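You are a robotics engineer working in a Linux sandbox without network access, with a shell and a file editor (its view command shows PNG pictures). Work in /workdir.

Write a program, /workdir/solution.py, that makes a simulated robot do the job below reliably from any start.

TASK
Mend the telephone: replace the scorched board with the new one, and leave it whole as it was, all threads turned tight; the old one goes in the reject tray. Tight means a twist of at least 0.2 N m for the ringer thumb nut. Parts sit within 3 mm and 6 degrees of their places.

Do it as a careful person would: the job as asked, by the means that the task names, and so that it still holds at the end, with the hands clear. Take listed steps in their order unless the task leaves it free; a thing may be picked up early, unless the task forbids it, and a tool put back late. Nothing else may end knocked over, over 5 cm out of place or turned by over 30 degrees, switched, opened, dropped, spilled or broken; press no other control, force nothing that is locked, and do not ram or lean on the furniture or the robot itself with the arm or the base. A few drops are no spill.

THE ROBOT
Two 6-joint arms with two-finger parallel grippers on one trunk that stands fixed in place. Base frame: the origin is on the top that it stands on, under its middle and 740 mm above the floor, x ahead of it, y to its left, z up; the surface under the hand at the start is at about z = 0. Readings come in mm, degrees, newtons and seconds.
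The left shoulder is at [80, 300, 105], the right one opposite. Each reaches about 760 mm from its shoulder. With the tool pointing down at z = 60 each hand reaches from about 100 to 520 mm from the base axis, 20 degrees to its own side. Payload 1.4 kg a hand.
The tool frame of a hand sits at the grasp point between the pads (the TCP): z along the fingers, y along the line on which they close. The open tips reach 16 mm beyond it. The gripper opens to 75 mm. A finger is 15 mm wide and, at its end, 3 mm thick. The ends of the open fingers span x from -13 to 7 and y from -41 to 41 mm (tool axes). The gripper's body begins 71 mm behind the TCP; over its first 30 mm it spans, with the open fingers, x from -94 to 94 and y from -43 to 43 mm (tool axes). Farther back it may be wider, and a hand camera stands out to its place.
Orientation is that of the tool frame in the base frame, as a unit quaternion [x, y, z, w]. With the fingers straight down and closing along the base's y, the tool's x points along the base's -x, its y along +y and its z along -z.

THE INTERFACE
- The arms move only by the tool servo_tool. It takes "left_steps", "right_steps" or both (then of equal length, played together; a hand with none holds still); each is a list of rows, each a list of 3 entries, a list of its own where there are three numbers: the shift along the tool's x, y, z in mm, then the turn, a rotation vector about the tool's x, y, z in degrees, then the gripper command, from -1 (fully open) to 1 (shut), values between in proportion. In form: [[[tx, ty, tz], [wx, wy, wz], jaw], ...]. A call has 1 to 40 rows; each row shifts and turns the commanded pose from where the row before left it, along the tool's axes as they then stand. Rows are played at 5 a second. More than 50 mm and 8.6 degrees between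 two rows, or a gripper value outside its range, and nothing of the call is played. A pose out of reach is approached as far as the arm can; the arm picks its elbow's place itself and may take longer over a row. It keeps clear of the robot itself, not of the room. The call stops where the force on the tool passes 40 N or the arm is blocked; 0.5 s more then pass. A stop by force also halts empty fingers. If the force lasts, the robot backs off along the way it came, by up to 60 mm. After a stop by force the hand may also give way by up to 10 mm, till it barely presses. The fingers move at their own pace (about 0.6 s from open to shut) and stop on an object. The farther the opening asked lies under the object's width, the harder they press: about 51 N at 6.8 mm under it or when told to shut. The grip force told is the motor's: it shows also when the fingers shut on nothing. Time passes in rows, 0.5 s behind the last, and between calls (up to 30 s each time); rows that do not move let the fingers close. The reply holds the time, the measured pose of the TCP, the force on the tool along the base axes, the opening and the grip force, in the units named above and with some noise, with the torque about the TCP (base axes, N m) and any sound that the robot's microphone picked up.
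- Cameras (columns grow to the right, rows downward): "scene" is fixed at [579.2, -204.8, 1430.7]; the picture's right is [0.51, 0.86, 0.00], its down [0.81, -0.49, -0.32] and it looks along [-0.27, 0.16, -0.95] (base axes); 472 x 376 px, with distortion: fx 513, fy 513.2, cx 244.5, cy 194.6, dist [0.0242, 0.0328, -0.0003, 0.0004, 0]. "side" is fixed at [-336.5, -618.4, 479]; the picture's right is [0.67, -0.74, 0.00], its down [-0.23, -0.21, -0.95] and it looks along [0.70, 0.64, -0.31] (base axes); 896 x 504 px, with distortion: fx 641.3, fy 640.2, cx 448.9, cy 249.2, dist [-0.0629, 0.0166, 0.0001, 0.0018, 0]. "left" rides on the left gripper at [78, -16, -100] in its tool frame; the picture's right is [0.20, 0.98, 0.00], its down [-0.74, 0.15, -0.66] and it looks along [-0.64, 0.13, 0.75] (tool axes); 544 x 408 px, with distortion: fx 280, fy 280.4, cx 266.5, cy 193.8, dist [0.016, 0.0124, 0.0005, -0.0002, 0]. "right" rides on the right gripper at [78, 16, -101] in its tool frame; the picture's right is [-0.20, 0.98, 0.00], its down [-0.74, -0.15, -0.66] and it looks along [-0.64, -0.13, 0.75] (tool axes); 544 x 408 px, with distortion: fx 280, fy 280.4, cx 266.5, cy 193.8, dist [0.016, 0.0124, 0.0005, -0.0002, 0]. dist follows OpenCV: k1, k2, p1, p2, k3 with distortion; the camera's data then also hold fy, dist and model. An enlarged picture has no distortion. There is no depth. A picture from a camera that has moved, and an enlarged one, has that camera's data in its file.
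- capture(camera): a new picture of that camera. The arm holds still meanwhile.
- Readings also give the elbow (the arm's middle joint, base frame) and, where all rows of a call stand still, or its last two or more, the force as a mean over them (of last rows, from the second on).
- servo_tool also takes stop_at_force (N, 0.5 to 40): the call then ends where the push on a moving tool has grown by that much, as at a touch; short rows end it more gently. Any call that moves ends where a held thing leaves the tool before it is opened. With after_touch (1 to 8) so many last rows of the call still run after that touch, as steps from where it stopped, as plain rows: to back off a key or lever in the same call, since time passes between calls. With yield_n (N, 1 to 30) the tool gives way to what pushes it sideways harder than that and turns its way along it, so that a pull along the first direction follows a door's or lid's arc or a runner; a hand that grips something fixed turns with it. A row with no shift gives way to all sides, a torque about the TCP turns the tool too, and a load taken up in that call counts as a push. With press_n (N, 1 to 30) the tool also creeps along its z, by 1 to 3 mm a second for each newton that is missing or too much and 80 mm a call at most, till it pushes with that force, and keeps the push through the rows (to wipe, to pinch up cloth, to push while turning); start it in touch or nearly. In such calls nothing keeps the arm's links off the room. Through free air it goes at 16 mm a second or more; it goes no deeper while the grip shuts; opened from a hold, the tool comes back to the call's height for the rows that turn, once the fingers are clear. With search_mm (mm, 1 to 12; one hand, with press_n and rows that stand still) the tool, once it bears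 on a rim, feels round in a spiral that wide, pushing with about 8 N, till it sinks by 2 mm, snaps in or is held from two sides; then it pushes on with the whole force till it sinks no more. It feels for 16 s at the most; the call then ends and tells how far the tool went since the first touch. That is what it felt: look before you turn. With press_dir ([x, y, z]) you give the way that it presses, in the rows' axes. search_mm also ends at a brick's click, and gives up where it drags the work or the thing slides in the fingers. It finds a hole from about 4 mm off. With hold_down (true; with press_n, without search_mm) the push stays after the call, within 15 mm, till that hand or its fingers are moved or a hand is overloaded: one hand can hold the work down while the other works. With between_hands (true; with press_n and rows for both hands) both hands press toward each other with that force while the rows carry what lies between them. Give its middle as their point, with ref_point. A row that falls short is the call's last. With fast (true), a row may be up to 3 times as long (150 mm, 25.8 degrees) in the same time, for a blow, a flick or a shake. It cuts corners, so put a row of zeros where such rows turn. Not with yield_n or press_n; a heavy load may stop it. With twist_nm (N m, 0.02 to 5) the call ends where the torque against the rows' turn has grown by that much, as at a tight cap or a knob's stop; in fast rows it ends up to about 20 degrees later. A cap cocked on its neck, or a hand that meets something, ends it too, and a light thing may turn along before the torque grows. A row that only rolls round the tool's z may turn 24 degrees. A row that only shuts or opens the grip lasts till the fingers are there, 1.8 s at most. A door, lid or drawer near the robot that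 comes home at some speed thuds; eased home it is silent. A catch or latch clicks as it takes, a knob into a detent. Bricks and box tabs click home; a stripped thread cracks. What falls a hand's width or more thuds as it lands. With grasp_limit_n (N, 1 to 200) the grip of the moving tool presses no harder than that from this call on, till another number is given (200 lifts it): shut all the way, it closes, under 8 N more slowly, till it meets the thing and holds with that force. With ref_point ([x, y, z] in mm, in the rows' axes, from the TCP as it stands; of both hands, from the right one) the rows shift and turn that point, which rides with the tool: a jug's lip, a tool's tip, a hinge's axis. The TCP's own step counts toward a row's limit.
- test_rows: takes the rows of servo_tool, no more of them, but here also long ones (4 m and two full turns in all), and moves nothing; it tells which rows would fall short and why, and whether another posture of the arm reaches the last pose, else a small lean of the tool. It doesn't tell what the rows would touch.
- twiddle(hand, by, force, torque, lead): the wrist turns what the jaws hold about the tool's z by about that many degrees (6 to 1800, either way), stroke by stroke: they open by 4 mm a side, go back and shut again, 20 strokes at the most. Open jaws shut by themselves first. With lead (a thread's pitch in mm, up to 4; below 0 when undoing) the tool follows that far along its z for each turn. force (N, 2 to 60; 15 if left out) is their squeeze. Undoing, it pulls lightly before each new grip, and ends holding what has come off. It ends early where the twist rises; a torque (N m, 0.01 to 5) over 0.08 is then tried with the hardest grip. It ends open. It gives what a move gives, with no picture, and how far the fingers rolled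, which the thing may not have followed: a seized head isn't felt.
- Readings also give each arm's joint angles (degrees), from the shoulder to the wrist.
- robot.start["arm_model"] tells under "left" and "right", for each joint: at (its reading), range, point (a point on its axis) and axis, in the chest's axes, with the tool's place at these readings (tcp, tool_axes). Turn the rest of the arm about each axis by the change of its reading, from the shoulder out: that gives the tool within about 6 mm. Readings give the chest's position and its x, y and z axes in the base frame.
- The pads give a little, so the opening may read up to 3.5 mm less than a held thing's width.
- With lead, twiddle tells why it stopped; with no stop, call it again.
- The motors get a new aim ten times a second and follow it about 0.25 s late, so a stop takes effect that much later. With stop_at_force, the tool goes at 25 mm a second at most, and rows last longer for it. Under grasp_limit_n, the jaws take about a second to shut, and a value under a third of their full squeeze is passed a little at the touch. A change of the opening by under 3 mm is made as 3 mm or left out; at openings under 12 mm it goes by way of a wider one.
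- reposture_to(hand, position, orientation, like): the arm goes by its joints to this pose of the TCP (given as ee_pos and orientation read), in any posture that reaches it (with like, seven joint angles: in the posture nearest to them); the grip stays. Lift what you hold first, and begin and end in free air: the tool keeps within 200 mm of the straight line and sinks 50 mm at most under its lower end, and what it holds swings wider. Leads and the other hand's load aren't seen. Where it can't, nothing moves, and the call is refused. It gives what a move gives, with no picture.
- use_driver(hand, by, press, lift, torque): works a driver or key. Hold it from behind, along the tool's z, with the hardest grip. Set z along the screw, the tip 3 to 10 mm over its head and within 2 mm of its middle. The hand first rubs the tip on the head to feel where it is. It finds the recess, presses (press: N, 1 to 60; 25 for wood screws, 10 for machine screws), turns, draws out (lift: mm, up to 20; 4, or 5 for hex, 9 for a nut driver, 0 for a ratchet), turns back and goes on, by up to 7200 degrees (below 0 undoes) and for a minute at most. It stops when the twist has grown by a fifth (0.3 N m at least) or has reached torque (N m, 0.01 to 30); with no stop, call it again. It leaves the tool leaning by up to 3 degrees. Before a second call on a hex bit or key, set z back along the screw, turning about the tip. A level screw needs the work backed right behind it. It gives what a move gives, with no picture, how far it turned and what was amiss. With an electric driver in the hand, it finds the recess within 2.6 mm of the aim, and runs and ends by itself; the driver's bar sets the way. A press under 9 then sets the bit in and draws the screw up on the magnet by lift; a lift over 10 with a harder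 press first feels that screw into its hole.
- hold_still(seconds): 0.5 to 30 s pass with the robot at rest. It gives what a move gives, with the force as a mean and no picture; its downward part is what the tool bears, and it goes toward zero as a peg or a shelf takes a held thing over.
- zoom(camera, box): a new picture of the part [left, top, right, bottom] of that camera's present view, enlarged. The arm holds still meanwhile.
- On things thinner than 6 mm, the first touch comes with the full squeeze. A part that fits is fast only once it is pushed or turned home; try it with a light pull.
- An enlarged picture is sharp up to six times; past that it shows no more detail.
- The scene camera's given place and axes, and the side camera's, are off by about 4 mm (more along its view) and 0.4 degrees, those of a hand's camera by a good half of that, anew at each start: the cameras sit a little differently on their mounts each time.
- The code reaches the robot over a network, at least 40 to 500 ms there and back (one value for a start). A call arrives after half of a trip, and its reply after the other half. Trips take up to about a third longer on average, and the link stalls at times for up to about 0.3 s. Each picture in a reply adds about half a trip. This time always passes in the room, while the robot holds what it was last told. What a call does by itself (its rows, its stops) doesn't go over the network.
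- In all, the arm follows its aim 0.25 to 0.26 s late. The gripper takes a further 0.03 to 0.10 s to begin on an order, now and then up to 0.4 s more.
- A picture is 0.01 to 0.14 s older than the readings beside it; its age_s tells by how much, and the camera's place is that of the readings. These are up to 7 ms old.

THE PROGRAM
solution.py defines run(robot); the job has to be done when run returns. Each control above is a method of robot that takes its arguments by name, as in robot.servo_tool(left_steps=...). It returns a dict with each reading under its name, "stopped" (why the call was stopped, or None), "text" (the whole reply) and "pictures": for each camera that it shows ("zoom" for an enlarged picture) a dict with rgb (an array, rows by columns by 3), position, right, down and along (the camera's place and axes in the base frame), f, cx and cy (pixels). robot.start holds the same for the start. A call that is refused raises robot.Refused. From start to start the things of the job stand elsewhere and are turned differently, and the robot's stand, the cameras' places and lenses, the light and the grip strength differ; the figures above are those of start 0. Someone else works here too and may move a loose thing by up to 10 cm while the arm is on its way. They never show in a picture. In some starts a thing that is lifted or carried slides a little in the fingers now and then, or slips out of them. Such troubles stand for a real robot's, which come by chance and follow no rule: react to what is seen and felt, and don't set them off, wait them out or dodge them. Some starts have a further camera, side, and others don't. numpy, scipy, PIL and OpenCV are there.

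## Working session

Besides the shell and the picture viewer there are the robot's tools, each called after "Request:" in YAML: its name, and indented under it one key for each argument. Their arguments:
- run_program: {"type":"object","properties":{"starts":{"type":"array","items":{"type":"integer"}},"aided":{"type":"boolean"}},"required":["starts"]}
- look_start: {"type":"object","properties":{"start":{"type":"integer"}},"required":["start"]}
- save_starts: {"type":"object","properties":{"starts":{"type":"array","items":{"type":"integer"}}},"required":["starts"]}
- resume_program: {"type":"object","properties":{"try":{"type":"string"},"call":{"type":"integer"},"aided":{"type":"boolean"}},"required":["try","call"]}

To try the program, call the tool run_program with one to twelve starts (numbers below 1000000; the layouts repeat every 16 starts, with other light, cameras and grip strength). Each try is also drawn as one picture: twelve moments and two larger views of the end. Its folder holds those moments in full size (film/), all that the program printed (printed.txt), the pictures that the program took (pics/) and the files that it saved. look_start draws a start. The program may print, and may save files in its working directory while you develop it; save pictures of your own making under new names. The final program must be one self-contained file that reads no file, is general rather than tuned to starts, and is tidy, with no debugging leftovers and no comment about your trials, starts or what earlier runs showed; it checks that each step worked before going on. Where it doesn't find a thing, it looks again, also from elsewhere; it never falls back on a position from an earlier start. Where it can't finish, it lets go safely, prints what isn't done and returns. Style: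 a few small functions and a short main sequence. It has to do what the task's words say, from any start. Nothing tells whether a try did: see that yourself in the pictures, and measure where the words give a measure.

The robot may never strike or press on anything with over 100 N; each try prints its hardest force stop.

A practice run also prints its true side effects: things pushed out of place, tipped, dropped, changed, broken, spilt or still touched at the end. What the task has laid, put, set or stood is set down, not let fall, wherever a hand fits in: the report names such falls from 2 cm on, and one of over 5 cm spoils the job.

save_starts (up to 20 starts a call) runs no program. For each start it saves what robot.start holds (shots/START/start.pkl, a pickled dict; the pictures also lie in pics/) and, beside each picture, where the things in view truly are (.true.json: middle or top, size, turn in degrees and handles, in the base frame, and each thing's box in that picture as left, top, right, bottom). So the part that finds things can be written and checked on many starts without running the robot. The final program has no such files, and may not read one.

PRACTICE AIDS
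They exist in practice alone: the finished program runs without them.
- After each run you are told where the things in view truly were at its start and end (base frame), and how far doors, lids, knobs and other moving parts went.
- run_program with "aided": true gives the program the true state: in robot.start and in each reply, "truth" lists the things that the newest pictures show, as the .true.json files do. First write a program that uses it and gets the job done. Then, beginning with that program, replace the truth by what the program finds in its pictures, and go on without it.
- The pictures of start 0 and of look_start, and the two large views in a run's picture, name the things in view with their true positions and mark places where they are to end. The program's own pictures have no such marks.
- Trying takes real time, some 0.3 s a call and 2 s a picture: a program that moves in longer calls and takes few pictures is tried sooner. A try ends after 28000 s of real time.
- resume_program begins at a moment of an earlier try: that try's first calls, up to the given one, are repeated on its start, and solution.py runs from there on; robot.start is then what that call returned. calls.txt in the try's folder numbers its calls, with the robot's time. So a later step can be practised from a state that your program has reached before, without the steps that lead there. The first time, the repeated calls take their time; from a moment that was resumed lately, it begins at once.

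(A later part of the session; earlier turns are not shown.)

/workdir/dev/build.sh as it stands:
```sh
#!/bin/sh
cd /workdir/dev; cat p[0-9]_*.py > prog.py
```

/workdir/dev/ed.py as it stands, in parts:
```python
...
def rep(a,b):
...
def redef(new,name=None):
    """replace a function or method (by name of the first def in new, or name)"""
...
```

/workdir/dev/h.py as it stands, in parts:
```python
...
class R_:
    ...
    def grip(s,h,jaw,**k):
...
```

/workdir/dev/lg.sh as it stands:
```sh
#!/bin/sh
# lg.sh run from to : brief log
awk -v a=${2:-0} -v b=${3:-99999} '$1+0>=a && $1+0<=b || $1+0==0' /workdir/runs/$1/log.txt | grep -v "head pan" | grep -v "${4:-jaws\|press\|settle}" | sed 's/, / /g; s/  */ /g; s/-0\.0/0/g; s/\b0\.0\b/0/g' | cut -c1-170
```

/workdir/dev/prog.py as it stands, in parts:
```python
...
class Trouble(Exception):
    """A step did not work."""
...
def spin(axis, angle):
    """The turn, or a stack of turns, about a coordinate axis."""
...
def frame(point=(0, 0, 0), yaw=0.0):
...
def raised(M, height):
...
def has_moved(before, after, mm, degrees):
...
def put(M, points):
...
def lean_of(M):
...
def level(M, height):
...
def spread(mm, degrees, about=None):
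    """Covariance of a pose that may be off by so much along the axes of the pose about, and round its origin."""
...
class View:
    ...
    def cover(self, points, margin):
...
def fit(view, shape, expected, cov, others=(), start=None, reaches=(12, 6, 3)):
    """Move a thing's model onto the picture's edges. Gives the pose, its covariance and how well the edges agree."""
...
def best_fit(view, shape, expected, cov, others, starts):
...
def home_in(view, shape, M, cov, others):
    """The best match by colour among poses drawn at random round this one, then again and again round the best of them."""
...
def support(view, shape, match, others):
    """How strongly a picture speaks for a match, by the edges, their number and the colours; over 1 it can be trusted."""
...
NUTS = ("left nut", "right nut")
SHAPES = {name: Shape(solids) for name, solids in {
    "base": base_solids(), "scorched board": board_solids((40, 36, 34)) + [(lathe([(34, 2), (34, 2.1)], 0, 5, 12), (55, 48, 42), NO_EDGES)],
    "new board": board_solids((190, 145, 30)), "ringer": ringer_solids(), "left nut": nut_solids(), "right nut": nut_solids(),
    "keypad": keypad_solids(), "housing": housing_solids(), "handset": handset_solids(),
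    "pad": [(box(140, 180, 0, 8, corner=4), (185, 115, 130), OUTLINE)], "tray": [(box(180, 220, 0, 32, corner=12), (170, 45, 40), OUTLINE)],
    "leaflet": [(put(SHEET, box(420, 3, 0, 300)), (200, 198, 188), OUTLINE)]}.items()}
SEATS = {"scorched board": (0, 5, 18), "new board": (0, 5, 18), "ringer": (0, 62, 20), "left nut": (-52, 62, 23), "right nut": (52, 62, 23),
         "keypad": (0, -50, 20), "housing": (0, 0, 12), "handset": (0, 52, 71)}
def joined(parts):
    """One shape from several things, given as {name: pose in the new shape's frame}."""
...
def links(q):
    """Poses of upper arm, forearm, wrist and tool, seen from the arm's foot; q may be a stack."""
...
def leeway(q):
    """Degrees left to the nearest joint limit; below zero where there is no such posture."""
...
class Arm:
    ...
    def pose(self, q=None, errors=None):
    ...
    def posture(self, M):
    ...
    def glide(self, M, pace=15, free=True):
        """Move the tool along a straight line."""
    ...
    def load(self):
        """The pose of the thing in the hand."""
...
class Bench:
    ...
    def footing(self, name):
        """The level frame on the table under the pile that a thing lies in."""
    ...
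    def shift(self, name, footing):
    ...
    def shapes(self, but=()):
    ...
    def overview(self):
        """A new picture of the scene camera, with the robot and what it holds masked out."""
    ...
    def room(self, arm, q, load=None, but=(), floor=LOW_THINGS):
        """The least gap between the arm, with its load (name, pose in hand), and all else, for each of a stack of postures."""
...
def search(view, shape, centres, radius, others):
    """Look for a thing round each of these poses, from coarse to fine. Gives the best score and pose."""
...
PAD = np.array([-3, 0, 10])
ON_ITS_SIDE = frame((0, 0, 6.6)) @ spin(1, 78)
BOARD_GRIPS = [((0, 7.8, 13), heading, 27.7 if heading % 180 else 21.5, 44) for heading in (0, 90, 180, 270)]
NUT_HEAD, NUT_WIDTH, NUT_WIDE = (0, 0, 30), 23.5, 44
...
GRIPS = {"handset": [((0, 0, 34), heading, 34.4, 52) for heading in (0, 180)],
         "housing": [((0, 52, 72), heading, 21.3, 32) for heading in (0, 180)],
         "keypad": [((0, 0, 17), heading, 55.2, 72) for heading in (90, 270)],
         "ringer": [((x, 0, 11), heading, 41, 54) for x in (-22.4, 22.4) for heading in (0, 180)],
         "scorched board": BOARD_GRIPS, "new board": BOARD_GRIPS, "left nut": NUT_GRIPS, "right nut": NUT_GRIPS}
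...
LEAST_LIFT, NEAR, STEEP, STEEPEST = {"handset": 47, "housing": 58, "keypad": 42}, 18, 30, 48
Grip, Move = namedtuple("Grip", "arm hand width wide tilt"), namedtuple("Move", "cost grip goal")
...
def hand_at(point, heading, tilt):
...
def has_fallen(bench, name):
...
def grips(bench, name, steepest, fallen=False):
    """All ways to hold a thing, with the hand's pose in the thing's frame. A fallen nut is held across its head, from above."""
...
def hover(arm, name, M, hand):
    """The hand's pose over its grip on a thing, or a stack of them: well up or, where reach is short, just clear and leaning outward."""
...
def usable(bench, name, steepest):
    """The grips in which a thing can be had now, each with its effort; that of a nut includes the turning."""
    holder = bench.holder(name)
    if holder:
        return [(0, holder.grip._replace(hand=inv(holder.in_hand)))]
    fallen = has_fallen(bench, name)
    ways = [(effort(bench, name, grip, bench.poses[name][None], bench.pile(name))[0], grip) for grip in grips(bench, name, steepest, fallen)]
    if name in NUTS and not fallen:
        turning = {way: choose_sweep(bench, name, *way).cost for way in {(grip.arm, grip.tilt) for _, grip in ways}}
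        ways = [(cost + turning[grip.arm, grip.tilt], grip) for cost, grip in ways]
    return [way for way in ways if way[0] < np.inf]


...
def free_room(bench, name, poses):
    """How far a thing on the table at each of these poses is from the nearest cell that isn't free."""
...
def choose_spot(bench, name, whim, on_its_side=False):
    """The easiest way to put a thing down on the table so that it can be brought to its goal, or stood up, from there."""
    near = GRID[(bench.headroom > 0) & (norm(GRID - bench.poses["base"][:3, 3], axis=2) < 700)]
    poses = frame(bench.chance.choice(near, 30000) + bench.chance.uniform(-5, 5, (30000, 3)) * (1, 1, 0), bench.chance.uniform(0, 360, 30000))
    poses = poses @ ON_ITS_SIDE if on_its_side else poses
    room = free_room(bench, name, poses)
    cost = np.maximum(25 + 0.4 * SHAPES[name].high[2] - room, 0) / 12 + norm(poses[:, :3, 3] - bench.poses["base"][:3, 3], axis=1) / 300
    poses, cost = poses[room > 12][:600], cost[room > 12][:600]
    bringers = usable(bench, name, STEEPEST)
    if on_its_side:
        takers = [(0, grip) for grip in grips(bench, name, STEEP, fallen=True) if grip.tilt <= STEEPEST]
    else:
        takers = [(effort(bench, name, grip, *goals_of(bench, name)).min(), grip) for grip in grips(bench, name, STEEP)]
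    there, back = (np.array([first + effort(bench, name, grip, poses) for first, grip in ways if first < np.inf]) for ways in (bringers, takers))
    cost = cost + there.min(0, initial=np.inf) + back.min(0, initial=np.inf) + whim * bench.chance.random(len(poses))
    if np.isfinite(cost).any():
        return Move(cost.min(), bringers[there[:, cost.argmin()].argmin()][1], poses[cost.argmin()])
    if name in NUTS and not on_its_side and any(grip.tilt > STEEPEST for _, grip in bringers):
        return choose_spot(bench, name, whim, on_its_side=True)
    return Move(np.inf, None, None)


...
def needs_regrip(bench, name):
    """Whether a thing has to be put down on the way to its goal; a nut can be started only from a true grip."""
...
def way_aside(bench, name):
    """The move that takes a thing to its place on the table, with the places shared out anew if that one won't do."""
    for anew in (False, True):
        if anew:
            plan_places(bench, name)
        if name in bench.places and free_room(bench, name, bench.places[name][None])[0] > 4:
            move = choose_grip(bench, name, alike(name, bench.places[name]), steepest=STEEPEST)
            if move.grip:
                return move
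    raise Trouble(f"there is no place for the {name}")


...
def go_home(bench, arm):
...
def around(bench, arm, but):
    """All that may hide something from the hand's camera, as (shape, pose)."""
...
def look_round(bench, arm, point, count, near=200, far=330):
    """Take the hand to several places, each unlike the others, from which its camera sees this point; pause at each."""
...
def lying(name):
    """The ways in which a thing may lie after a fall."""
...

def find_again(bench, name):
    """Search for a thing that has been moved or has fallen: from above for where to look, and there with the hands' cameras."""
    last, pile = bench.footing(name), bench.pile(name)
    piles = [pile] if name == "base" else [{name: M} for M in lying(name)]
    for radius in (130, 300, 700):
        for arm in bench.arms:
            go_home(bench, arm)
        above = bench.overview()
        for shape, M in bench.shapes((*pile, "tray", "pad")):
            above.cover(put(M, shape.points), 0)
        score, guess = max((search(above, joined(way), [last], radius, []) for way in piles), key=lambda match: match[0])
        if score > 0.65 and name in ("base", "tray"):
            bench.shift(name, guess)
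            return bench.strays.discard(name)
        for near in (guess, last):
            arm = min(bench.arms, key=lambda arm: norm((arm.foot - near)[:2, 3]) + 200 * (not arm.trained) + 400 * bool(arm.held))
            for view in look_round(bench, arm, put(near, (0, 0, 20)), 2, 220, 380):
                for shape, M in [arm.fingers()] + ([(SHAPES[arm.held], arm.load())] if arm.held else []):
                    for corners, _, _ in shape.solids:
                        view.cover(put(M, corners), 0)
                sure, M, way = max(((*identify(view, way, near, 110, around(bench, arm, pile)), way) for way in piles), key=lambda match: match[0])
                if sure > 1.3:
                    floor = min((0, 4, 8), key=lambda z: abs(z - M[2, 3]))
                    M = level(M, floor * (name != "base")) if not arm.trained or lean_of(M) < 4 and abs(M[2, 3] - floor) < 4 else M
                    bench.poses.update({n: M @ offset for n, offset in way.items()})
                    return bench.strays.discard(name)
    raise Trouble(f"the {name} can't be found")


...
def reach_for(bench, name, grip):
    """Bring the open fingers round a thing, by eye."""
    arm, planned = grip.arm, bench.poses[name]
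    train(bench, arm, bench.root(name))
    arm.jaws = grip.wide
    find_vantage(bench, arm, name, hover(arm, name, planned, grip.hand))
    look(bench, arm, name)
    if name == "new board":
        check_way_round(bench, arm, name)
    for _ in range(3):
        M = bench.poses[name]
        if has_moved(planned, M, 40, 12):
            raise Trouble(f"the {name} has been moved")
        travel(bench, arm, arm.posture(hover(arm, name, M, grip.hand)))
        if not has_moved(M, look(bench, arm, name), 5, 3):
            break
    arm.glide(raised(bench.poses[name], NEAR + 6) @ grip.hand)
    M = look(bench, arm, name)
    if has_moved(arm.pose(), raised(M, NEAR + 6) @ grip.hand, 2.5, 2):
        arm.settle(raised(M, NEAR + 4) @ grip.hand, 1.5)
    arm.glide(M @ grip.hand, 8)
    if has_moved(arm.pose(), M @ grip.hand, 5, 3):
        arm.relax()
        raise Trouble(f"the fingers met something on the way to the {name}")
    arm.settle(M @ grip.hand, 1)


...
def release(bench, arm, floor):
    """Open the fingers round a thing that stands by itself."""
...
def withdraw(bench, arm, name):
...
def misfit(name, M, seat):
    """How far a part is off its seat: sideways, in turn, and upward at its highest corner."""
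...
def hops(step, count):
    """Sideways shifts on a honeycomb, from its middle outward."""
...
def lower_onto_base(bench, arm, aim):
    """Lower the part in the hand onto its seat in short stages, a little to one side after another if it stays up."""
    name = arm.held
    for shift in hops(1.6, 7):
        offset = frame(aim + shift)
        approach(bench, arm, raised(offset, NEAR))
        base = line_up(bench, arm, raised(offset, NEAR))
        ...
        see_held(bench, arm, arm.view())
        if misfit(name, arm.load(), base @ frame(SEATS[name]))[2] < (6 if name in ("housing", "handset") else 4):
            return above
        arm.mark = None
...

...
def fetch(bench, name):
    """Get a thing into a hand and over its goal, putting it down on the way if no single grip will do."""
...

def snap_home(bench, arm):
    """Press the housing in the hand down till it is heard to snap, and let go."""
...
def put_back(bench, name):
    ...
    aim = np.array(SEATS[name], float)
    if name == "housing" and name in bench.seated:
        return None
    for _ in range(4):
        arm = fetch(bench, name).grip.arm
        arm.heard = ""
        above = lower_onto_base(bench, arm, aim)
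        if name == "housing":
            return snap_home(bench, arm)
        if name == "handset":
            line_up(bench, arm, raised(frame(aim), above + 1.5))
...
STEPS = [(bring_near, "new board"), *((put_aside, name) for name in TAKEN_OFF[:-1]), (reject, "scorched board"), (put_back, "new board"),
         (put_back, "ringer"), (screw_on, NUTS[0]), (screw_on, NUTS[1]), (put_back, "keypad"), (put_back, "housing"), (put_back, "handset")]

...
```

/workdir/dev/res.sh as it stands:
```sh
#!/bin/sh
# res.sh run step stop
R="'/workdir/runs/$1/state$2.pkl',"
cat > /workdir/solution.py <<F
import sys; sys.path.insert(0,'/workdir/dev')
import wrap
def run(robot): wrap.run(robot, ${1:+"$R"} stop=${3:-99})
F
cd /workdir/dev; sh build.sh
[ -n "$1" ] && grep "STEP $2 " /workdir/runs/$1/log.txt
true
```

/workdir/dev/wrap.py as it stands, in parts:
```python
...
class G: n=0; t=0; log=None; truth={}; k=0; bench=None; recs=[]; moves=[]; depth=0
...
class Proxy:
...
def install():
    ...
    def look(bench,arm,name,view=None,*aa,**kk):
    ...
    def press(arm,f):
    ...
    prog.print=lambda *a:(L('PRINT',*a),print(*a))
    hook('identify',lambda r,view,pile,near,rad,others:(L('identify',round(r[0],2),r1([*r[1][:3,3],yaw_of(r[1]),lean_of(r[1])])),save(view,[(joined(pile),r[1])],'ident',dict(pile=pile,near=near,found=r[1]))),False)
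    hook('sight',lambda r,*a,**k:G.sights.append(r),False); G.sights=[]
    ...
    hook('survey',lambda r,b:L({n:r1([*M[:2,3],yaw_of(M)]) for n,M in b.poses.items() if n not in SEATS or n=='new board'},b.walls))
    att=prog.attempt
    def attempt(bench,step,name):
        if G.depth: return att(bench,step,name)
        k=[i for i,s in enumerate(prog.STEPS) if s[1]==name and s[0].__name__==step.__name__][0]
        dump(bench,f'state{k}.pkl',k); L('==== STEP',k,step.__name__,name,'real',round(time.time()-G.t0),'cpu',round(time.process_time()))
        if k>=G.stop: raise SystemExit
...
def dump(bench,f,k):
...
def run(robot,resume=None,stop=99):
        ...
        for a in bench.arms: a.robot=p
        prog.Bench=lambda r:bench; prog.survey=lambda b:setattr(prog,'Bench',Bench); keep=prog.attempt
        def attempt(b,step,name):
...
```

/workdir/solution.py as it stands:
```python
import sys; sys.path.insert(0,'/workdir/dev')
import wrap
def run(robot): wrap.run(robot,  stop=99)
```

```bash
cd /workdir/dev && python - <<'E'
from ed import *
rep('''    if name == "housing" and name in bench.seated:
        return None
''','')
rep('''        arm.heard = ""
        above = lower_onto_base(bench, arm, aim)
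        if name == "housing":
            return snap_home(bench, arm)
''','''        above = lower_onto_base(bench, arm, aim)
''')
redef('''
def snap_on(bench, name):
    """Seat the housing and press it down till it is heard to snap; after that it can't be lifted off again."""
    if name in bench.seated:
        return
    arm = fetch(bench, name).grip.arm
    arm.heard = ""
    lower_onto_base(bench, arm, SEATS[name])
    for force in (8, 14, 20, 26, 32):
        if "snap" not in arm.heard:
            arm.press(force)
    arm.press(arm.push + 3)
    arm.press(arm.push / 2)
    if "snap" not in arm.heard:
        raise Trouble(f"the {name} doesn't snap home")
    release(bench, arm, SEATS[name][2])
    bench.shift("base", level(bench.poses[name], 0))
    bench.seated.add(name)
    withdraw(bench, arm, name)
''','snap_home')
rep('(put_back, "housing")','(snap_on, "housing")')
rep('''        if misfit(name, arm.load(), base @ frame(SEATS[name]))[2] < (6 if name in ("housing", "handset") else 4):
''','''        up = misfit(name, arm.load(), base @ frame(SEATS[name]))[2]
        if up < (6 if name in ("housing", "handset") else 4) or name == "housing" and "snap" in arm.heard:
''')
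redef('''
def floor_under(bench, name, M):
    """The height of the tray's floor, the pad or the table under a thing at this pose."""
    for holder, height in (("tray", 4), ("pad", 8)):
        if name not in ("base", "tray") and (abs(put(inv(bench.poses[holder]), M[:3, 3])) < SHAPES[holder].high)[:2].all():
            return height
    return 0


def identify(bench, arm, view, pile, near):
    """Search a close picture for a pile that lies flat or, less likely, on other things. Gives how sure the match is, and its pose."""
    name, shape, others, matches = next(iter(pile)), joined(pile), around(bench, arm, pile), []
    for height in (0, 20, 45, 70) if arm.trained and name not in ("base", "tray") else (0,):
        loose = spread((10, 10, 12), (10, 10, 8))
        M = fit(view, shape, search(view, shape, [raised(near, height)], 110, [])[1], loose, others, reaches=(16, 12, 8, 5, 3))[0]
        match = best_fit(view, shape, M, loose, others, M @ frame(hops(4, 7)))
        flat = level(match[0], floor_under(bench, name, match[0]))
        matches.append((0.8 * support(view, shape, match, others), match[0] if arm.trained else flat))
        match = fit(view, shape, flat, spread((10, 10, 1.5), (1, 1, 8)), others, match[0], (5, 3, 3))
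        matches.append((support(view, shape, match, others), level(match[0], flat[2, 3])))
    return max(matches, key=lambda match: match[0])
''','identify')
redef('''
def find_again(bench, name):
    """Search for a thing that has been moved or has fallen: from above for where to look, and there with the hands' cameras."""
    last, pile = bench.footing(name), bench.pile(name)
    piles = [pile] if name == "base" else [{name: M} for M in lying(name)]
    for radius in (130, 300, 700):
        for arm in bench.arms:
            go_home(bench, arm)
        above = bench.overview()
        for shape, M in bench.shapes((*pile, "tray", "pad")):
            above.cover(put(M, shape.points), 0)
        score, guess = max((search(above, joined(way), [last], radius, []) for way in piles), key=lambda match: match[0])
        if score > 0.65 and name in ("base", "tray"):
            bench.shift(name, guess)
            return bench.strays.discard(name)
        for near in (guess, last):
            arm = min(bench.arms, key=lambda arm: norm((arm.foot - near)[:2, 3]) + 200 * (not arm.trained) + 400 * bool(arm.held))
            for view in look_round(bench, arm, put(near, (0, 0, 20)), 2, 220, 380):
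                twins = [other for other in NUTS if name in NUTS and other in bench.poses and other not in bench.strays]
                for shape, M in around(bench, arm, set(bench.poses) - set(twins)):
                    for corners, _, _ in shape.solids:
                        view.cover(put(M, corners), 0)
                sure, M, way = max(((*identify(bench, arm, view, way, near), way) for way in piles), key=lambda match: match[0])
                if sure > 1.3:
                    bench.poses.update({n: M @ offset for n, offset in way.items()})
                    return bench.strays.discard(name)
    raise Trouble(f"the {name} can't be found")
''')
E
sed -i "s/hook('identify',lambda r,view,pile,near,rad,others:/hook('identify',lambda r,b,a,view,pile,near:/" wrap.py; sh build.sh
for s in 2 3 4 5 6 7 9 12 13 14; do grep -A3 " fingers " ../runs/034_start$s/log.txt | grep look | sed 's/.*moved \[//; s/\].*//' | awk -F, '{m=sqrt($1*$1+$2*$2); printf "%.0f ",m}'; echo -n "| "; done
cat > t44.py <<'E'
from dv import *
# fallen nut: how often is there a plan?
rng=np.random.default_rng(1); out=[]
for s in sys.argv[1:]:
    b,k,n=pickle.load(open(f'../runs/034_start{s}/state10.pkl','rb'))
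    for t in range(4):
        c=copy(b); c.poses=dict(b.poses); name='left nut'
        while True:
            a=rng.uniform(0,6.3); M=frame(b.poses[name][:3,3]+rng.uniform(30,100)*np.array([np.cos(a),np.sin(a),0]),np.degrees(a)+rng.normal(0,60))@ON_ITS_SIDE
            if free_room(c,name,M[None])[0]>5: break
        c.poses[name]=M; t0=time.time(); res=''
        for step in range(3):
            if not needs_regrip(c,name): break
            try: m=way_aside(c,name)
            except Trouble as e: res+='FAIL'; break
            res+=f'{m.grip.tilt}{"S" if lean_of(m.goal)>45 else "U"} '; c.poses[name]=m.goal
        print(s,res,round(time.time()-t0),end=' | ')
    print()
E
(timeout 550 python t44.py 2 3 4 5 & timeout 550 python t44.py 6 7 9 13; wait)
```

```text
1 1 0 1 1 0 | 0 0 0 0 0 0 | 0 0 0 | 1 1 0 | 0 0 0 0 0 0 | 1 0 0 | 1 0 0 1 0 0 | 0 0 0 | 1 0 0 0 0 0 | 0 0 1 0 0 0 | 2 FAIL 11 | 2 78S 36S 36S  3 | 2 FAIL 11 | 2 66S 36S 36S  3 | 
3 FAIL 14 | 3 66S 36S 36S  3 | 3 FAIL 13 | 3 FAIL 13 | 
4 FAIL 11 | 4 FAIL 9 | 4 FAIL 9 | 4 78S 36S 36S  2 | 
5 FAIL 9 | 5 48U  0 | 5 48U  2 | 5 FAIL 9 | 
6 FAIL 16 | 6 FAIL 17 | 6 FAIL 17 | 6 FAIL 16 | 
7 FAIL 9 | 7 FAIL 9 | 7 FAIL 8 | 7 FAIL 8 | 
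9 FAIL 10 | 9 66S 36S 36S  3 | 9 FAIL 11 | 9 FAIL 10 | 
13 FAIL 11 | 13 FAIL 11 | 13 FAIL 12 | 13 36U  0 | 
```

```bash
cd /workdir/dev && cat > t45.py <<'E'
from dv import *
rng=np.random.default_rng(1)
b,k,n=pickle.load(open(f'../runs/034_start7/state10.pkl','rb')); name='left nut'
print(b.poses[name][:3,3])
for yaw in range(0,360,45):
    c=copy(b); c.poses=dict(b.poses); M=c.poses[name]=frame(b.poses[name][:3,3],yaw)@ON_ITS_SIDE; s=''
    for g in grips(c,name,48,True):
        if g.arm.side=='right': continue
        a=g.arm; low,high=a.posture(M@g.hand),a.posture(hover(a,name,M,g.hand))
        s+=f' {g.tilt}:'+('L' if leeway(low)<3 else 'H' if leeway(high)<3 else f'{min(c.room(a,low[None],None,(name,"pad"),-99)[0],99):.0f}')
    print(yaw,s,len(usable(c,name,48)), choose_spot(c,name,0).cost)
E
python t45.py
```

```text
[212.53 731.03   0.  ]
0  36:L 36:L 42:L 42:L 48:L 48:L 66:5 66:L 78:29 78:14 90:14 90:36 4 25.901863795190216
45  36:L 36:L 42:L 42:L 48:L 48:L 66:L 66:L 78:L 78:L 90:L 90:43 1 33.37861124200286
90  36:L 36:L 42:L 42:L 48:L 48:L 66:L 66:L 78:L 78:L 90:L 90:52 1 32.65388988203688
135  36:L 36:L 42:L 42:L 48:L 48:L 66:L 66:L 78:L 78:26 90:19 90:26 3 30.01634302306446
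180  36:4 36:-19 42:6 42:-16 48:8 48:-12 66:12 66:-2 78:15 78:3 90:17 90:6 4 16.404142663223784
225  36:-21 36:L 42:-7 42:L 48:7 48:L 66:21 66:L 78:25 78:L 90:L 90:L 3 16.51419574605216
270  36:-7 36:L 42:4 42:L 48:7 48:L 66:13 66:L 78:17 78:L 90:L 90:L 3 17.665094592353757
315  36:-27 36:-49 42:-18 42:-34 48:-8 48:-21 66:15 66:1 78:16 78:13 90:16 90:15 5 23.070830135681142
```

```bash
cd /workdir/dev && python - <<'E'
from ed import *
redef('''
def grips(bench, name, steepest):
    """All ways to hold an upright thing, with the hand's pose in the thing's frame."""
    for arm, tilt, (point, heading, width, wide) in product(bench.arms, range(0, 1 + (steepest if "board" in name else STEEP), 6), GRIPS[name]):
        between_cradles = frame((7 - 0.33 * tilt if name == "housing" else 0, 0, 0))
        yield Grip(arm, hand_at(point, heading, tilt) @ between_cradles, width, wide, tilt)


def fallen_grips(bench, tilts):
    """Ways to hold a nut that lies on its side: across its head, or by its two ends. It can be stood up if the tilt is small enough."""
    for arm, tilt, side in product(bench.arms, tilts, (-1, 1)):
        for turn in (0, -12, 12):
            yield Grip(arm, hand_at(NUT_HEAD, 90 - 90 * side + turn, side * tilt), NUT_WIDTH, NUT_WIDE, tilt)
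        if tilt >= 78:
            yield Grip(arm, frame((-3, 0, 17.5)) @ spin(1, -90) @ hand_at((0, 0, 0), 90 * side, tilt - 78), 35, 55, tilt)
''','grips')
rep("for grip in grips(bench, name, steepest, fallen)]","for grip in all_grips]")
rep('''    fallen = has_fallen(bench, name)
''','''    fallen = has_fallen(bench, name)
    all_grips = fallen_grips(bench, (*STANDING_UP, 54, 66, 78, 90, 102, 114)) if fallen else grips(bench, name, steepest)
''')
rep("[(0, grip) for grip in grips(bench, name, STEEP, fallen=True) if grip.tilt <= STEEPEST]","[(0, grip) for grip in fallen_grips(bench, STANDING_UP)]")
rep("ON_ITS_SIDE = frame((0, 0, 6.6)) @ spin(1, 78)\n","ON_ITS_SIDE, STANDING_UP = frame((0, 0, 6.6)) @ spin(1, 78), (36, 42, 48)\n")
rep("for anew in (False, True):","for anew in (has_fallen(bench, name), True):")
E
sh build.sh; sed -i 's/res+=.FAIL.;/res+=f"FAIL{len(usable(c,name,48))} {M[:2,3].round()}";/' t44.py; (timeout 550 python t44.py 2 3 4 5 & timeout 550 python t44.py 6 7 9 13; wait)
```

```text
6 78S 36U  10 | 6 66S 36U  10 | 6 78S 36U  9 | 6 78S 36U  9 | 
7 78S 36U  6 | 7 90S 36U  6 | 7 78S 42U  6 | 7 78S 36U  6 | 
9 78S 36U  6 | 9 48U  3 | 9 78S 36U  8 | 9 78S 36U  8 | 
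13 FAIL0 [153. 323.] 14 | 13 90S 36U  8 | 13 78S 42U  9 | 13 36U  3 | 
2 78S 36U  7 | 2 78S 36U  8 | 2 78S 36U  8 | 2 48U  3 | 
3 78S 36U  8 | 3 54S 36U  7 | 3 FAIL0 [  73. -115.] 16 | 3 FAIL0 [ 83. -64.] 15 | 
4 FAIL0 [246. 598.] 12 | 4 78S 36U  7 | 4 54S 36U  7 | 4 78S 36U  8 | 
5 78S 36U  7 | 5 48U  3 | 5 36U  3 | 5 78S 36U  6 | 
```

```bash
cd /workdir && sh dev/res.sh 034_start5 10 11
```

```text
 494   951  ==== STEP 10 screw_on left nut real 1287 cpu 105
```

Request:
resume_program:
  try: "034_start5"
  call: 494
  aided: true

```text
start 5: the program ran to its end; ended at 1258 s after 149 calls; force stops 0; side effects: none; picture: runs/035_start5/film.png
truly, at the start (base frame, mm): telephone base middle [225.0, 547.0, 16.0], turned -44.0 degrees; new board middle [181.0, 888.0, 20.0], turned -75.0 degrees; telephone keypad middle [190.0, 511.0, 41.0], turned -44.0 degrees; telephone handset middle [261.0, 585.0, 95.0], turned -44.0 degrees; telephone housing middle [225.0, 547.0, 62.0], turned -44.0 degrees; reject tray top [345.0, 250.0, 4.0], turned -90.0 degrees; reject tray middle [345.0, 250.0, 16.0], turned -90.0 degrees; cover thumb nut middle [421.0, -140.0, 8.0], turned 90.0 degrees; cover thumb nut middle [359.0, -140.0, 8.0], turned 90.0 degrees; tray thumb nut middle [485.0, -140.0, 8.0], turned 90.0 degrees; cover thumb nut middle [297.0, -140.0, 8.0], turned 90.0 degrees; leaflet middle [629.0, -340.0, 133.0], turned -90.0 degrees; cover thumb nut middle [235.0, -140.0, 8.0], turned 90.0 degrees; earth link middle [420.0, -555.0, 20.0], turned -90.0 degrees; desiccant cartridge middle [495.0, -555.0, 23.0], turned 90.0 degrees; splice tray middle [285.0, -555.0, 5.0], turned 1.0 degrees
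truly, at the end (base frame, mm): telephone base middle [225.0, 547.0, 16.0], turned -44.0 degrees; new board middle [229.0, 551.0, 30.0], turned -44.0 degrees; bell ringer middle [267.0, 593.0, 31.0], turned -44.0 degrees; telephone keypad middle [28.0, 495.0, 21.0], turned -92.0 degrees; telephone handset middle [170.0, 112.0, 24.0], turned 83.0 degrees; ringer thumb nut middle [231.0, 628.0, 40.0], turned 73.0 degrees; ringer thumb nut middle [395.0, 610.0, 18.0], turned -3.0 degrees; telephone housing middle [599.0, 303.0, 50.0], turned 177.0 degrees; scorched board middle [347.0, 247.0, 16.0], turned 90.0 degrees; reject tray top [345.0, 250.0, 4.0], turned -90.0 degrees; cover thumb nut middle [235.0, -140.0, 8.0], turned 90.0 degrees; cover thumb nut middle [297.0, -140.0, 8.0], turned 90.0 degrees; antistatic pad middle [181.0, 887.0, 4.0], turned -78.0 degrees; cover thumb nut middle [359.0, -140.0, 8.0], turned 90.0 degrees; cover thumb nut middle [421.0, -140.0, 8.0], turned 90.0 degrees; splice tray middle [285.0, -555.0, 5.0], turned 1.0 degrees
```

```bash
cd /workdir && sh dev/lg.sh 035_start5 0 560 "jaws\|press\|settle\|train\|sights" | head -60; tail -3 runs/035_start5/log.txt
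```

```text
 494 0 ==== STEP 10 screw_on left nut real 0 cpu 1
 494 0 reach_for left nut left tilt12
 496 956 look left nut [0.59] [2.5 2.6] moved [-0.7 1.0 0 0 0 0.1] arm [0 0 0] T[-3.7 4.0 0 176.9] 0
 498 958 look left nut [0.51] [2.5 2.6] moved [1.0 0.2 -0.1 0 0 -0.1] arm [-0.1 0 0] T[-4.7 3.8 -0.1 176.8] 0
 500 960 look left nut [0.64] [0 3.0] moved [-31.8 -86.9 0 0 0 0] arm [0 0 0] T[-3.2 3.5 0 176.9] 0
 506 968 look left nut [0.44] [2.4 2.5] moved [-0.3 -0.8 -0.1 0 0 0.4] arm [0 0 -0.1] T[-1.9 4.1 -0.1 177.2] 0
 506 968 lift
 509 972 held left nut [0.51 0.51] slid [0.2 -0.2 -0.5 -0.2 0 0] o 23.8 T[-2.9 3.7 0 178.1] 1
 509 972 start_nut -39.509170063772046
 509 972 approach
 511 981 held left nut [0.54 0.54] slid [0.2 -0.1 -0.5 -0.1 0.1 0] o 23.8 T[6.4 -5.7 -1.8 177.8] 0
 511 981 look base [0.46] [6.5 6.6] moved [0.6 0.4 0 -0.1 -0.1 0.2] arm [-0.1 -0.1 -0.2] T[-2.0 8.7 0 -0.2] 0
 511 981 carry
 513 985 line_up
 514 985 held left nut [0.55 0.55] slid [0.2 -0.1 -0.3 -0.1 0 0] o 23.8 T[6.4 -5.8 -1.8 178.4] 1
 514 985 look base [0.41] [] moved [-0.1 0.7 -0.3 -0.1 -0.1 0.2] arm [-0.1 -0.2 -0.4] T[-2.1 9.4 -0.3 0] 0
 522 991 held left nut [0.54 0.54] slid [0.2 0 -0.2 0 -0.2 0] o 23.8 T[6.0 -6.1 -1.4 177.8] 1
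 522 991 look base [0.4] [] moved [0.6 -0.3 -0.2 -0.2 -0.1 0] arm [-0.2 -0.2 -0.3] T[-1.6 9.1 -0.2 0] 0
 525 996 touch_down 0.8
 529 1002 touch_down -2.3
 532 1013 stroke to 20 at 20 F [ 0.2 -0.1 9.4] [ 0.04 08 0.05] off [-0.8 1.4 29.8]
 534 1014 look base [0.4] [5.9 6.0] moved [-0.4 0.8 0.1 0 -0.2 -1.1] arm [0.1 0 0] T[-1.3 9.2 0.1 -1.2] 0
 536 1021 look base [0.38] [5.6 5.7] moved [-0.4 0 0 -0.2 0 0.6] arm [0.1 -0.1 -0.1] T[-1.7 9.2 0 -0.6] 0
 536 1021 nut_height 5.1
 540 1032 stroke to 20 at 21 F [-0.7 -1.9 9.4] [01 0.07 0.05] off [-0.3 0.3 29.7]
 542 1033 look base [0.41] [6.1 6.2] moved [-0.5 -0.3 0 0 -0.2 -0.6] arm [0 0.1 -0.1] T[-2.1 8.9 0 -1.2] 0
 544 1040 look base [0.38] [5.4 5.7] moved [0 0.2 -0.1 -0.2 0 0.8] arm [0.1 -0.1 -0.1] T[-2.2 9.1 -0.1 -0.4] 0
 544 1040 nut_height 4.6
 548 1051 stroke to 20 at 20 F [-1.3 -0.1 7.5] [02 08 0.03] off [1.1 0.9 29.4]
 550 1052 look base [0.41] [6.1 6.2] moved [0.3 0.4 0.1 0 -0.2 -0.8] arm [0.1 0 0] T[-1.8 9.4 0.1 -1.2] 0
 552 1059 look base [0.37] [5.3 5.7] moved [-0.3 0.1 -0.1 -0.1 0 0.8] arm [0.1 0 -0.1] T[-2.1 9.5 -0.1 -0.4] 0
 552 1059 nut_height 4.1
 556 1070 stroke to 20 at 20 F [-1. -2.4 8.4] [ 0.32 03 03] off [0.5 0.6 30.0]
 558 1071 look base [0.41] [6.2 6.2] moved [0.1 -0.3 0.3 0 -0.2 -0.8] arm [0.1 0 0] T[-2.0 9.2 0.3 -1.2] 0
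 560 1078 look base [0.38] [5.5 5.7] moved [0.4 0.4 -0.4 -0.1 0 0.6] arm [0 -0.1 -0.2] T[-1.6 9.6 -0.4 -0.6] 0
 560 1078 nut_height 3.4
 643  1258  ==== STEP 11 screw_on right nut real 436 cpu 35
 643  1258  STOPPED
 643  1258  real 436 cpu 35 MB 129
```

```bash
cd /workdir/dev && python - <<'E'
from ed import *
rep('''    arm.glide(raised(bench.poses[name], NEAR + 6) @ grip.hand)
    M = look(bench, arm, name)
''','''    planned = bench.poses[name]
    arm.glide(raised(planned, NEAR + 6) @ grip.hand)
    M = look(bench, arm, name)
    if has_moved(planned, M, 12, 8):
        raise Trouble(f"the {name} has been moved")
''')
s=open('wrap.py').read()
s=s.replace("    att=prog.attempt\n","""    bo=prog.back_off
    def back_off(bench,arm):
        if arm is bench.arms[0] and getattr(G,'step',None) is not None and G.depth==0: dump(bench,f'stateT{G.n}.pkl',G.step)
        return bo(bench,arm)
    prog.back_off=back_off
    att=prog.attempt
""").replace("        dump(bench,f'state{k}.pkl',k);","        G.step=k; dump(bench,f'state{k}.pkl',k);")
s=s.replace("        prog.Bench=lambda r:bench;","        if 'stateT' in resume:\n            for a in bench.arms: prog.back_off(bench,a)\n        prog.Bench=lambda r:bench;")
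open('wrap.py','w').write(s)
E
sh build.sh; python - <<'E'
from dv import *
b,k,n=pickle.load(open('../runs/034_start5/state10.pkl','rb')); a=b.arms[0]
m=[m for m in pickle.load(open('../runs/034_start5/moves.pkl','rb')) if m[0]==499][0]
a.aim=a.foot@links(m[2])[-1]; a.q=a.goal=m[3]; a.droop,a.skew=m[10],m[11]; a.jaws=44; a.mark=None; b.strays.add('left nut')
pickle.dump((b,k,500),open('../runs/034_start5/stateT500.pkl','wb'))
E
cd ..; sh dev/res.sh 034_start5 T500 11
```

```text
(no output)
```

Request:
resume_program:
  try: "034_start5"
  call: 500
  aided: true

```text
start 5: the program ran to its end; ended at 1327 s after 187 calls; force stops 0; side effects: none; picture: runs/036_start5/film.png
truly, at the start (base frame, mm): telephone base middle [225.0, 547.0, 16.0], turned -44.0 degrees; new board middle [181.0, 888.0, 20.0], turned -75.0 degrees; telephone keypad middle [190.0, 511.0, 41.0], turned -44.0 degrees; telephone handset middle [261.0, 585.0, 95.0], turned -44.0 degrees; telephone housing middle [225.0, 547.0, 62.0], turned -44.0 degrees; reject tray top [345.0, 250.0, 4.0], turned -90.0 degrees; reject tray middle [345.0, 250.0, 16.0], turned -90.0 degrees; cover thumb nut middle [421.0, -140.0, 8.0], turned 90.0 degrees; cover thumb nut middle [359.0, -140.0, 8.0], turned 90.0 degrees; tray thumb nut middle [485.0, -140.0, 8.0], turned 90.0 degrees; cover thumb nut middle [297.0, -140.0, 8.0], turned 90.0 degrees; leaflet middle [629.0, -340.0, 133.0], turned -90.0 degrees; cover thumb nut middle [235.0, -140.0, 8.0], turned 90.0 degrees; earth link middle [420.0, -555.0, 20.0], turned -90.0 degrees; desiccant cartridge middle [495.0, -555.0, 23.0], turned 90.0 degrees; splice tray middle [285.0, -555.0, 5.0], turned 1.0 degrees
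truly, at the end (base frame, mm): telephone base middle [224.0, 546.0, 16.0], turned -44.0 degrees; new board middle [229.0, 550.0, 30.0], turned -44.0 degrees; bell ringer middle [266.0, 592.0, 31.0], turned -44.0 degrees; telephone keypad middle [28.0, 495.0, 21.0], turned -92.0 degrees; telephone handset middle [170.0, 112.0, 24.0], turned 83.0 degrees; ringer thumb nut middle [230.0, 628.0, 40.0], turned -158.0 degrees; ringer thumb nut middle [395.0, 610.0, 18.0], turned -3.0 degrees; telephone housing middle [599.0, 303.0, 50.0], turned 177.0 degrees; scorched board middle [347.0, 247.0, 16.0], turned 90.0 degrees; reject tray top [345.0, 250.0, 4.0], turned -90.0 degrees; cover thumb nut middle [235.0, -140.0, 8.0], turned 90.0 degrees; cover thumb nut middle [297.0, -140.0, 8.0], turned 90.0 degrees; antistatic pad middle [181.0, 887.0, 4.0], turned -78.0 degrees; cover thumb nut middle [359.0, -140.0, 8.0], turned 90.0 degrees; cover thumb nut middle [421.0, -140.0, 8.0], turned 90.0 degrees; splice tray middle [285.0, -555.0, 5.0], turned 1.0 degrees
```

```bash
cd /workdir && sh dev/lg.sh 036_start5 0 560 "jaws\|press\|settle\|train\|sights\|back_off" | head -36; ls runs/036_start5/dbg/*.jpg | head -24 | xargs -n1 basename | tr '\n' ' '
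```

```text
 503 966 ==== STEP 10 screw_on left nut real 6 cpu 0
 503 966 find_again left nut
 507 971 identify 0.59 [326.3 380.0 15.4 141.6 4.1]
 507 971 identify 1.62 [383.9 384.7 0 160.8 0]
 507 971 plan_places left nut
 507 971 reach_for left nut left tilt42
 509 979 look left nut [0.45] [2.1 2.1] moved [0.4 -2.8 0 0 0 0] arm [0 -0.1 0] T[-4.9 20.0 14.6 -73.1] 78
 511 982 look left nut [0.57] [2.9 3.0] moved [0.1 -0.3 0 0 0 0] arm [0.1 0 0] T[-5.3 20.0 14.6 -73.1] 78
 513 984 look left nut [0.47] [2.3 2.7] moved [0.3 0 0 0 0 -0.1] arm [0.1 -0.1 0] T[-5.3 19.7 14.6 -73.2] 78
 516 987 look left nut [0.41] [1.7 1.7] moved [0.5 0.3 0.1 0 0 -0.1] arm [0 0 0] T[-4.9 18.2 14.7 -72.4] 78
 516 987 lift
 519 992 held left nut [0.43 0.44] slid [0.4 0 -0.2 0 -0.3 0] o 23.8 T[-4.9 18.1 15.4 -72.5] 77
 519 992 carry
 520 1000 set_down
 521 1000 held left nut [0.46 0.46] slid [-0.1 0.2 0.1 0 0 0] o 23.8 T[10.1 -2.9 1.1 -75.8] 1
 523 1005 touch_down 0.4
 525 1007 withdraw left nut
 528 1011 look left nut [0.48] [1.7 1.7] moved [0.8 -0.6 0 0 0 0] arm [-0.1 0 0] T[10.1 -5.7 0 -76.3] 0
 528 1011 reach_for left nut left tilt12
 530 1020 look left nut [0.52] [2.5 2.6] moved [-1.6 -0.1 -0.1 0 0 0] arm [-0.1 0.3 -0.2] T[9.6 -4.2 -0.1 -76.3] 0
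 532 1022 look left nut [0.43] [1.9 2.8] moved [-1.2 0.6 -0.3 0 0.1 0] arm [-0.2 0 -0.2] T[9.9 -2.9 -0.3 -76.3] 0
 534 1025 look left nut [0.47] [2.5 2.8] moved [-0.2 0.4 -0.3 0 0 -0.2] arm [-0.2 0 -0.2] T[10.2 -2.6 -0.3 -76.4] 0
 537 1028 look left nut [0.4] [2.1 2.2] moved [-0.5 -0.8 -0.1 0 0 0.2] arm [-0.1 0.1 -0.2] T[10.3 -2.0 -0.1 -76.3] 0
 537 1028 lift
 540 1033 held left nut [0.55 0.54] slid [0.3 -0.1 -0.8 0 0.5 0] o 23.2 T[10.3 -3.9 -0.9 -76.4] 0
 540 1033 start_nut 199.9108940643398
 540 1033 approach
 542 1041 held left nut [0.55 0.56] slid [0.3 -0.1 -0.5 0 0 0] o 23.2 T[-8.6 1.4 -0.7 -76.3] 1
 542 1041 look base [0.47] [6.7 6.7] moved [1.8 0.5 0.2 -0.1 0 -0.1] arm [-0.1 -0.2 0] T[-0.8 8.8 0.2 -0.5] 0
 542 1041 carry
 544 1046 line_up
 545 1046 held left nut [0.53 0.54] slid [0.4 -0.1 -0.3 -0.1 -0.3 0] o 23.2 T[-9.2 -0.6 -0.6 -76.6] 0
 545 1046 look base [0.41] [] moved [-1.3 0.4 0 0 0 0.2] arm [0 -0.1 -0.2] T[-2.0 9.3 0 -0.3] 0
 553 1052 held left nut [0.55 0.57] slid [0.2 -0.1 -0.3 0 0.1 0] o 23.2 T[-9.5 -0.1 -0.6 -76.2] 1
 553 1052 look base [0.4] [] moved [0.1 0.5 0 -0.1 0 0.2] arm [0 -0.1 -0.1] T[-1.9 9.7 0 -0.1] 0
v0507_ident.jpg v0509_leftnut.jpg v0511_leftnut.jpg v0513_leftnut.jpg v0516_leftnut.jpg v0519_held_leftnut.jpg v0521_held_leftnut.jpg v0528_leftnut.jpg v0530_leftnut.jpg v0532_leftnut.jpg v0534_leftnut.jpg v0537_leftnut.jpg v0540_held_leftnut.jpg v0542_base.jpg v0542_held_leftnut.jpg v0545_base.jpg v0545_held_leftnut.jpg v0553_base.jpg v0553_held_leftnut.jpg v0575_base.jpg v0577_base.jpg v0584_base.jpg v0586_base.jpg v0592_base.jpg 
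```

```bash
cd /workdir
sh dev/res.sh; cat dev/big.py
```

```text
import sys,re,glob,numpy as np
for f in sorted(glob.glob(f'/workdir/runs/{sys.argv[1]}_start*/log.txt'),key=lambda f:int(re.search(r'start(\d+)',f)[1])):
    s=re.search(r'start(\d+)',f)[1]; seen=set(); out=[]; L=open(f).readlines(); last=None
    for l in L:
        m=re.search(r'(look|held) (.*?) \[.*(moved|slid) \[(.*?)\]',l)
        if m:
            x=np.array(eval(m[4])); first=(m[1],m[2]) not in seen; seen.add((m[1],m[2]))
            if m[1]=='look' and (np.linalg.norm(x[:3])>(25 if first else 9) or abs(x[3:]).max()>5 and 'nut' not in m[2]) or m[1]=='held' and (np.linalg.norm(x[:3])>2.8 or abs(x[3:]).max()>3): out.append(l)
        elif 'PRINT' in l or ('!' in l and 'torque' not in l and 'head pan' not in l and 'snap' not in l and 'pop' not in l) or 'EXC' in l:
            key=l.split(None,2)[2]
            if key!=last: out.append(l)
            last=key
    print('--',s,L[-1].strip(),[l for l in L if 'STEP' in l][-1].split()[4] if any('STEP' in l for l in L) else '')
    for l in out[:int(sys.argv[2]) if len(sys.argv)>2 else 12]: print(re.sub(r'\b-?0\.0\b','0',re.sub(' +',' ',l.strip().replace(', ',' ')))[:175])
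```

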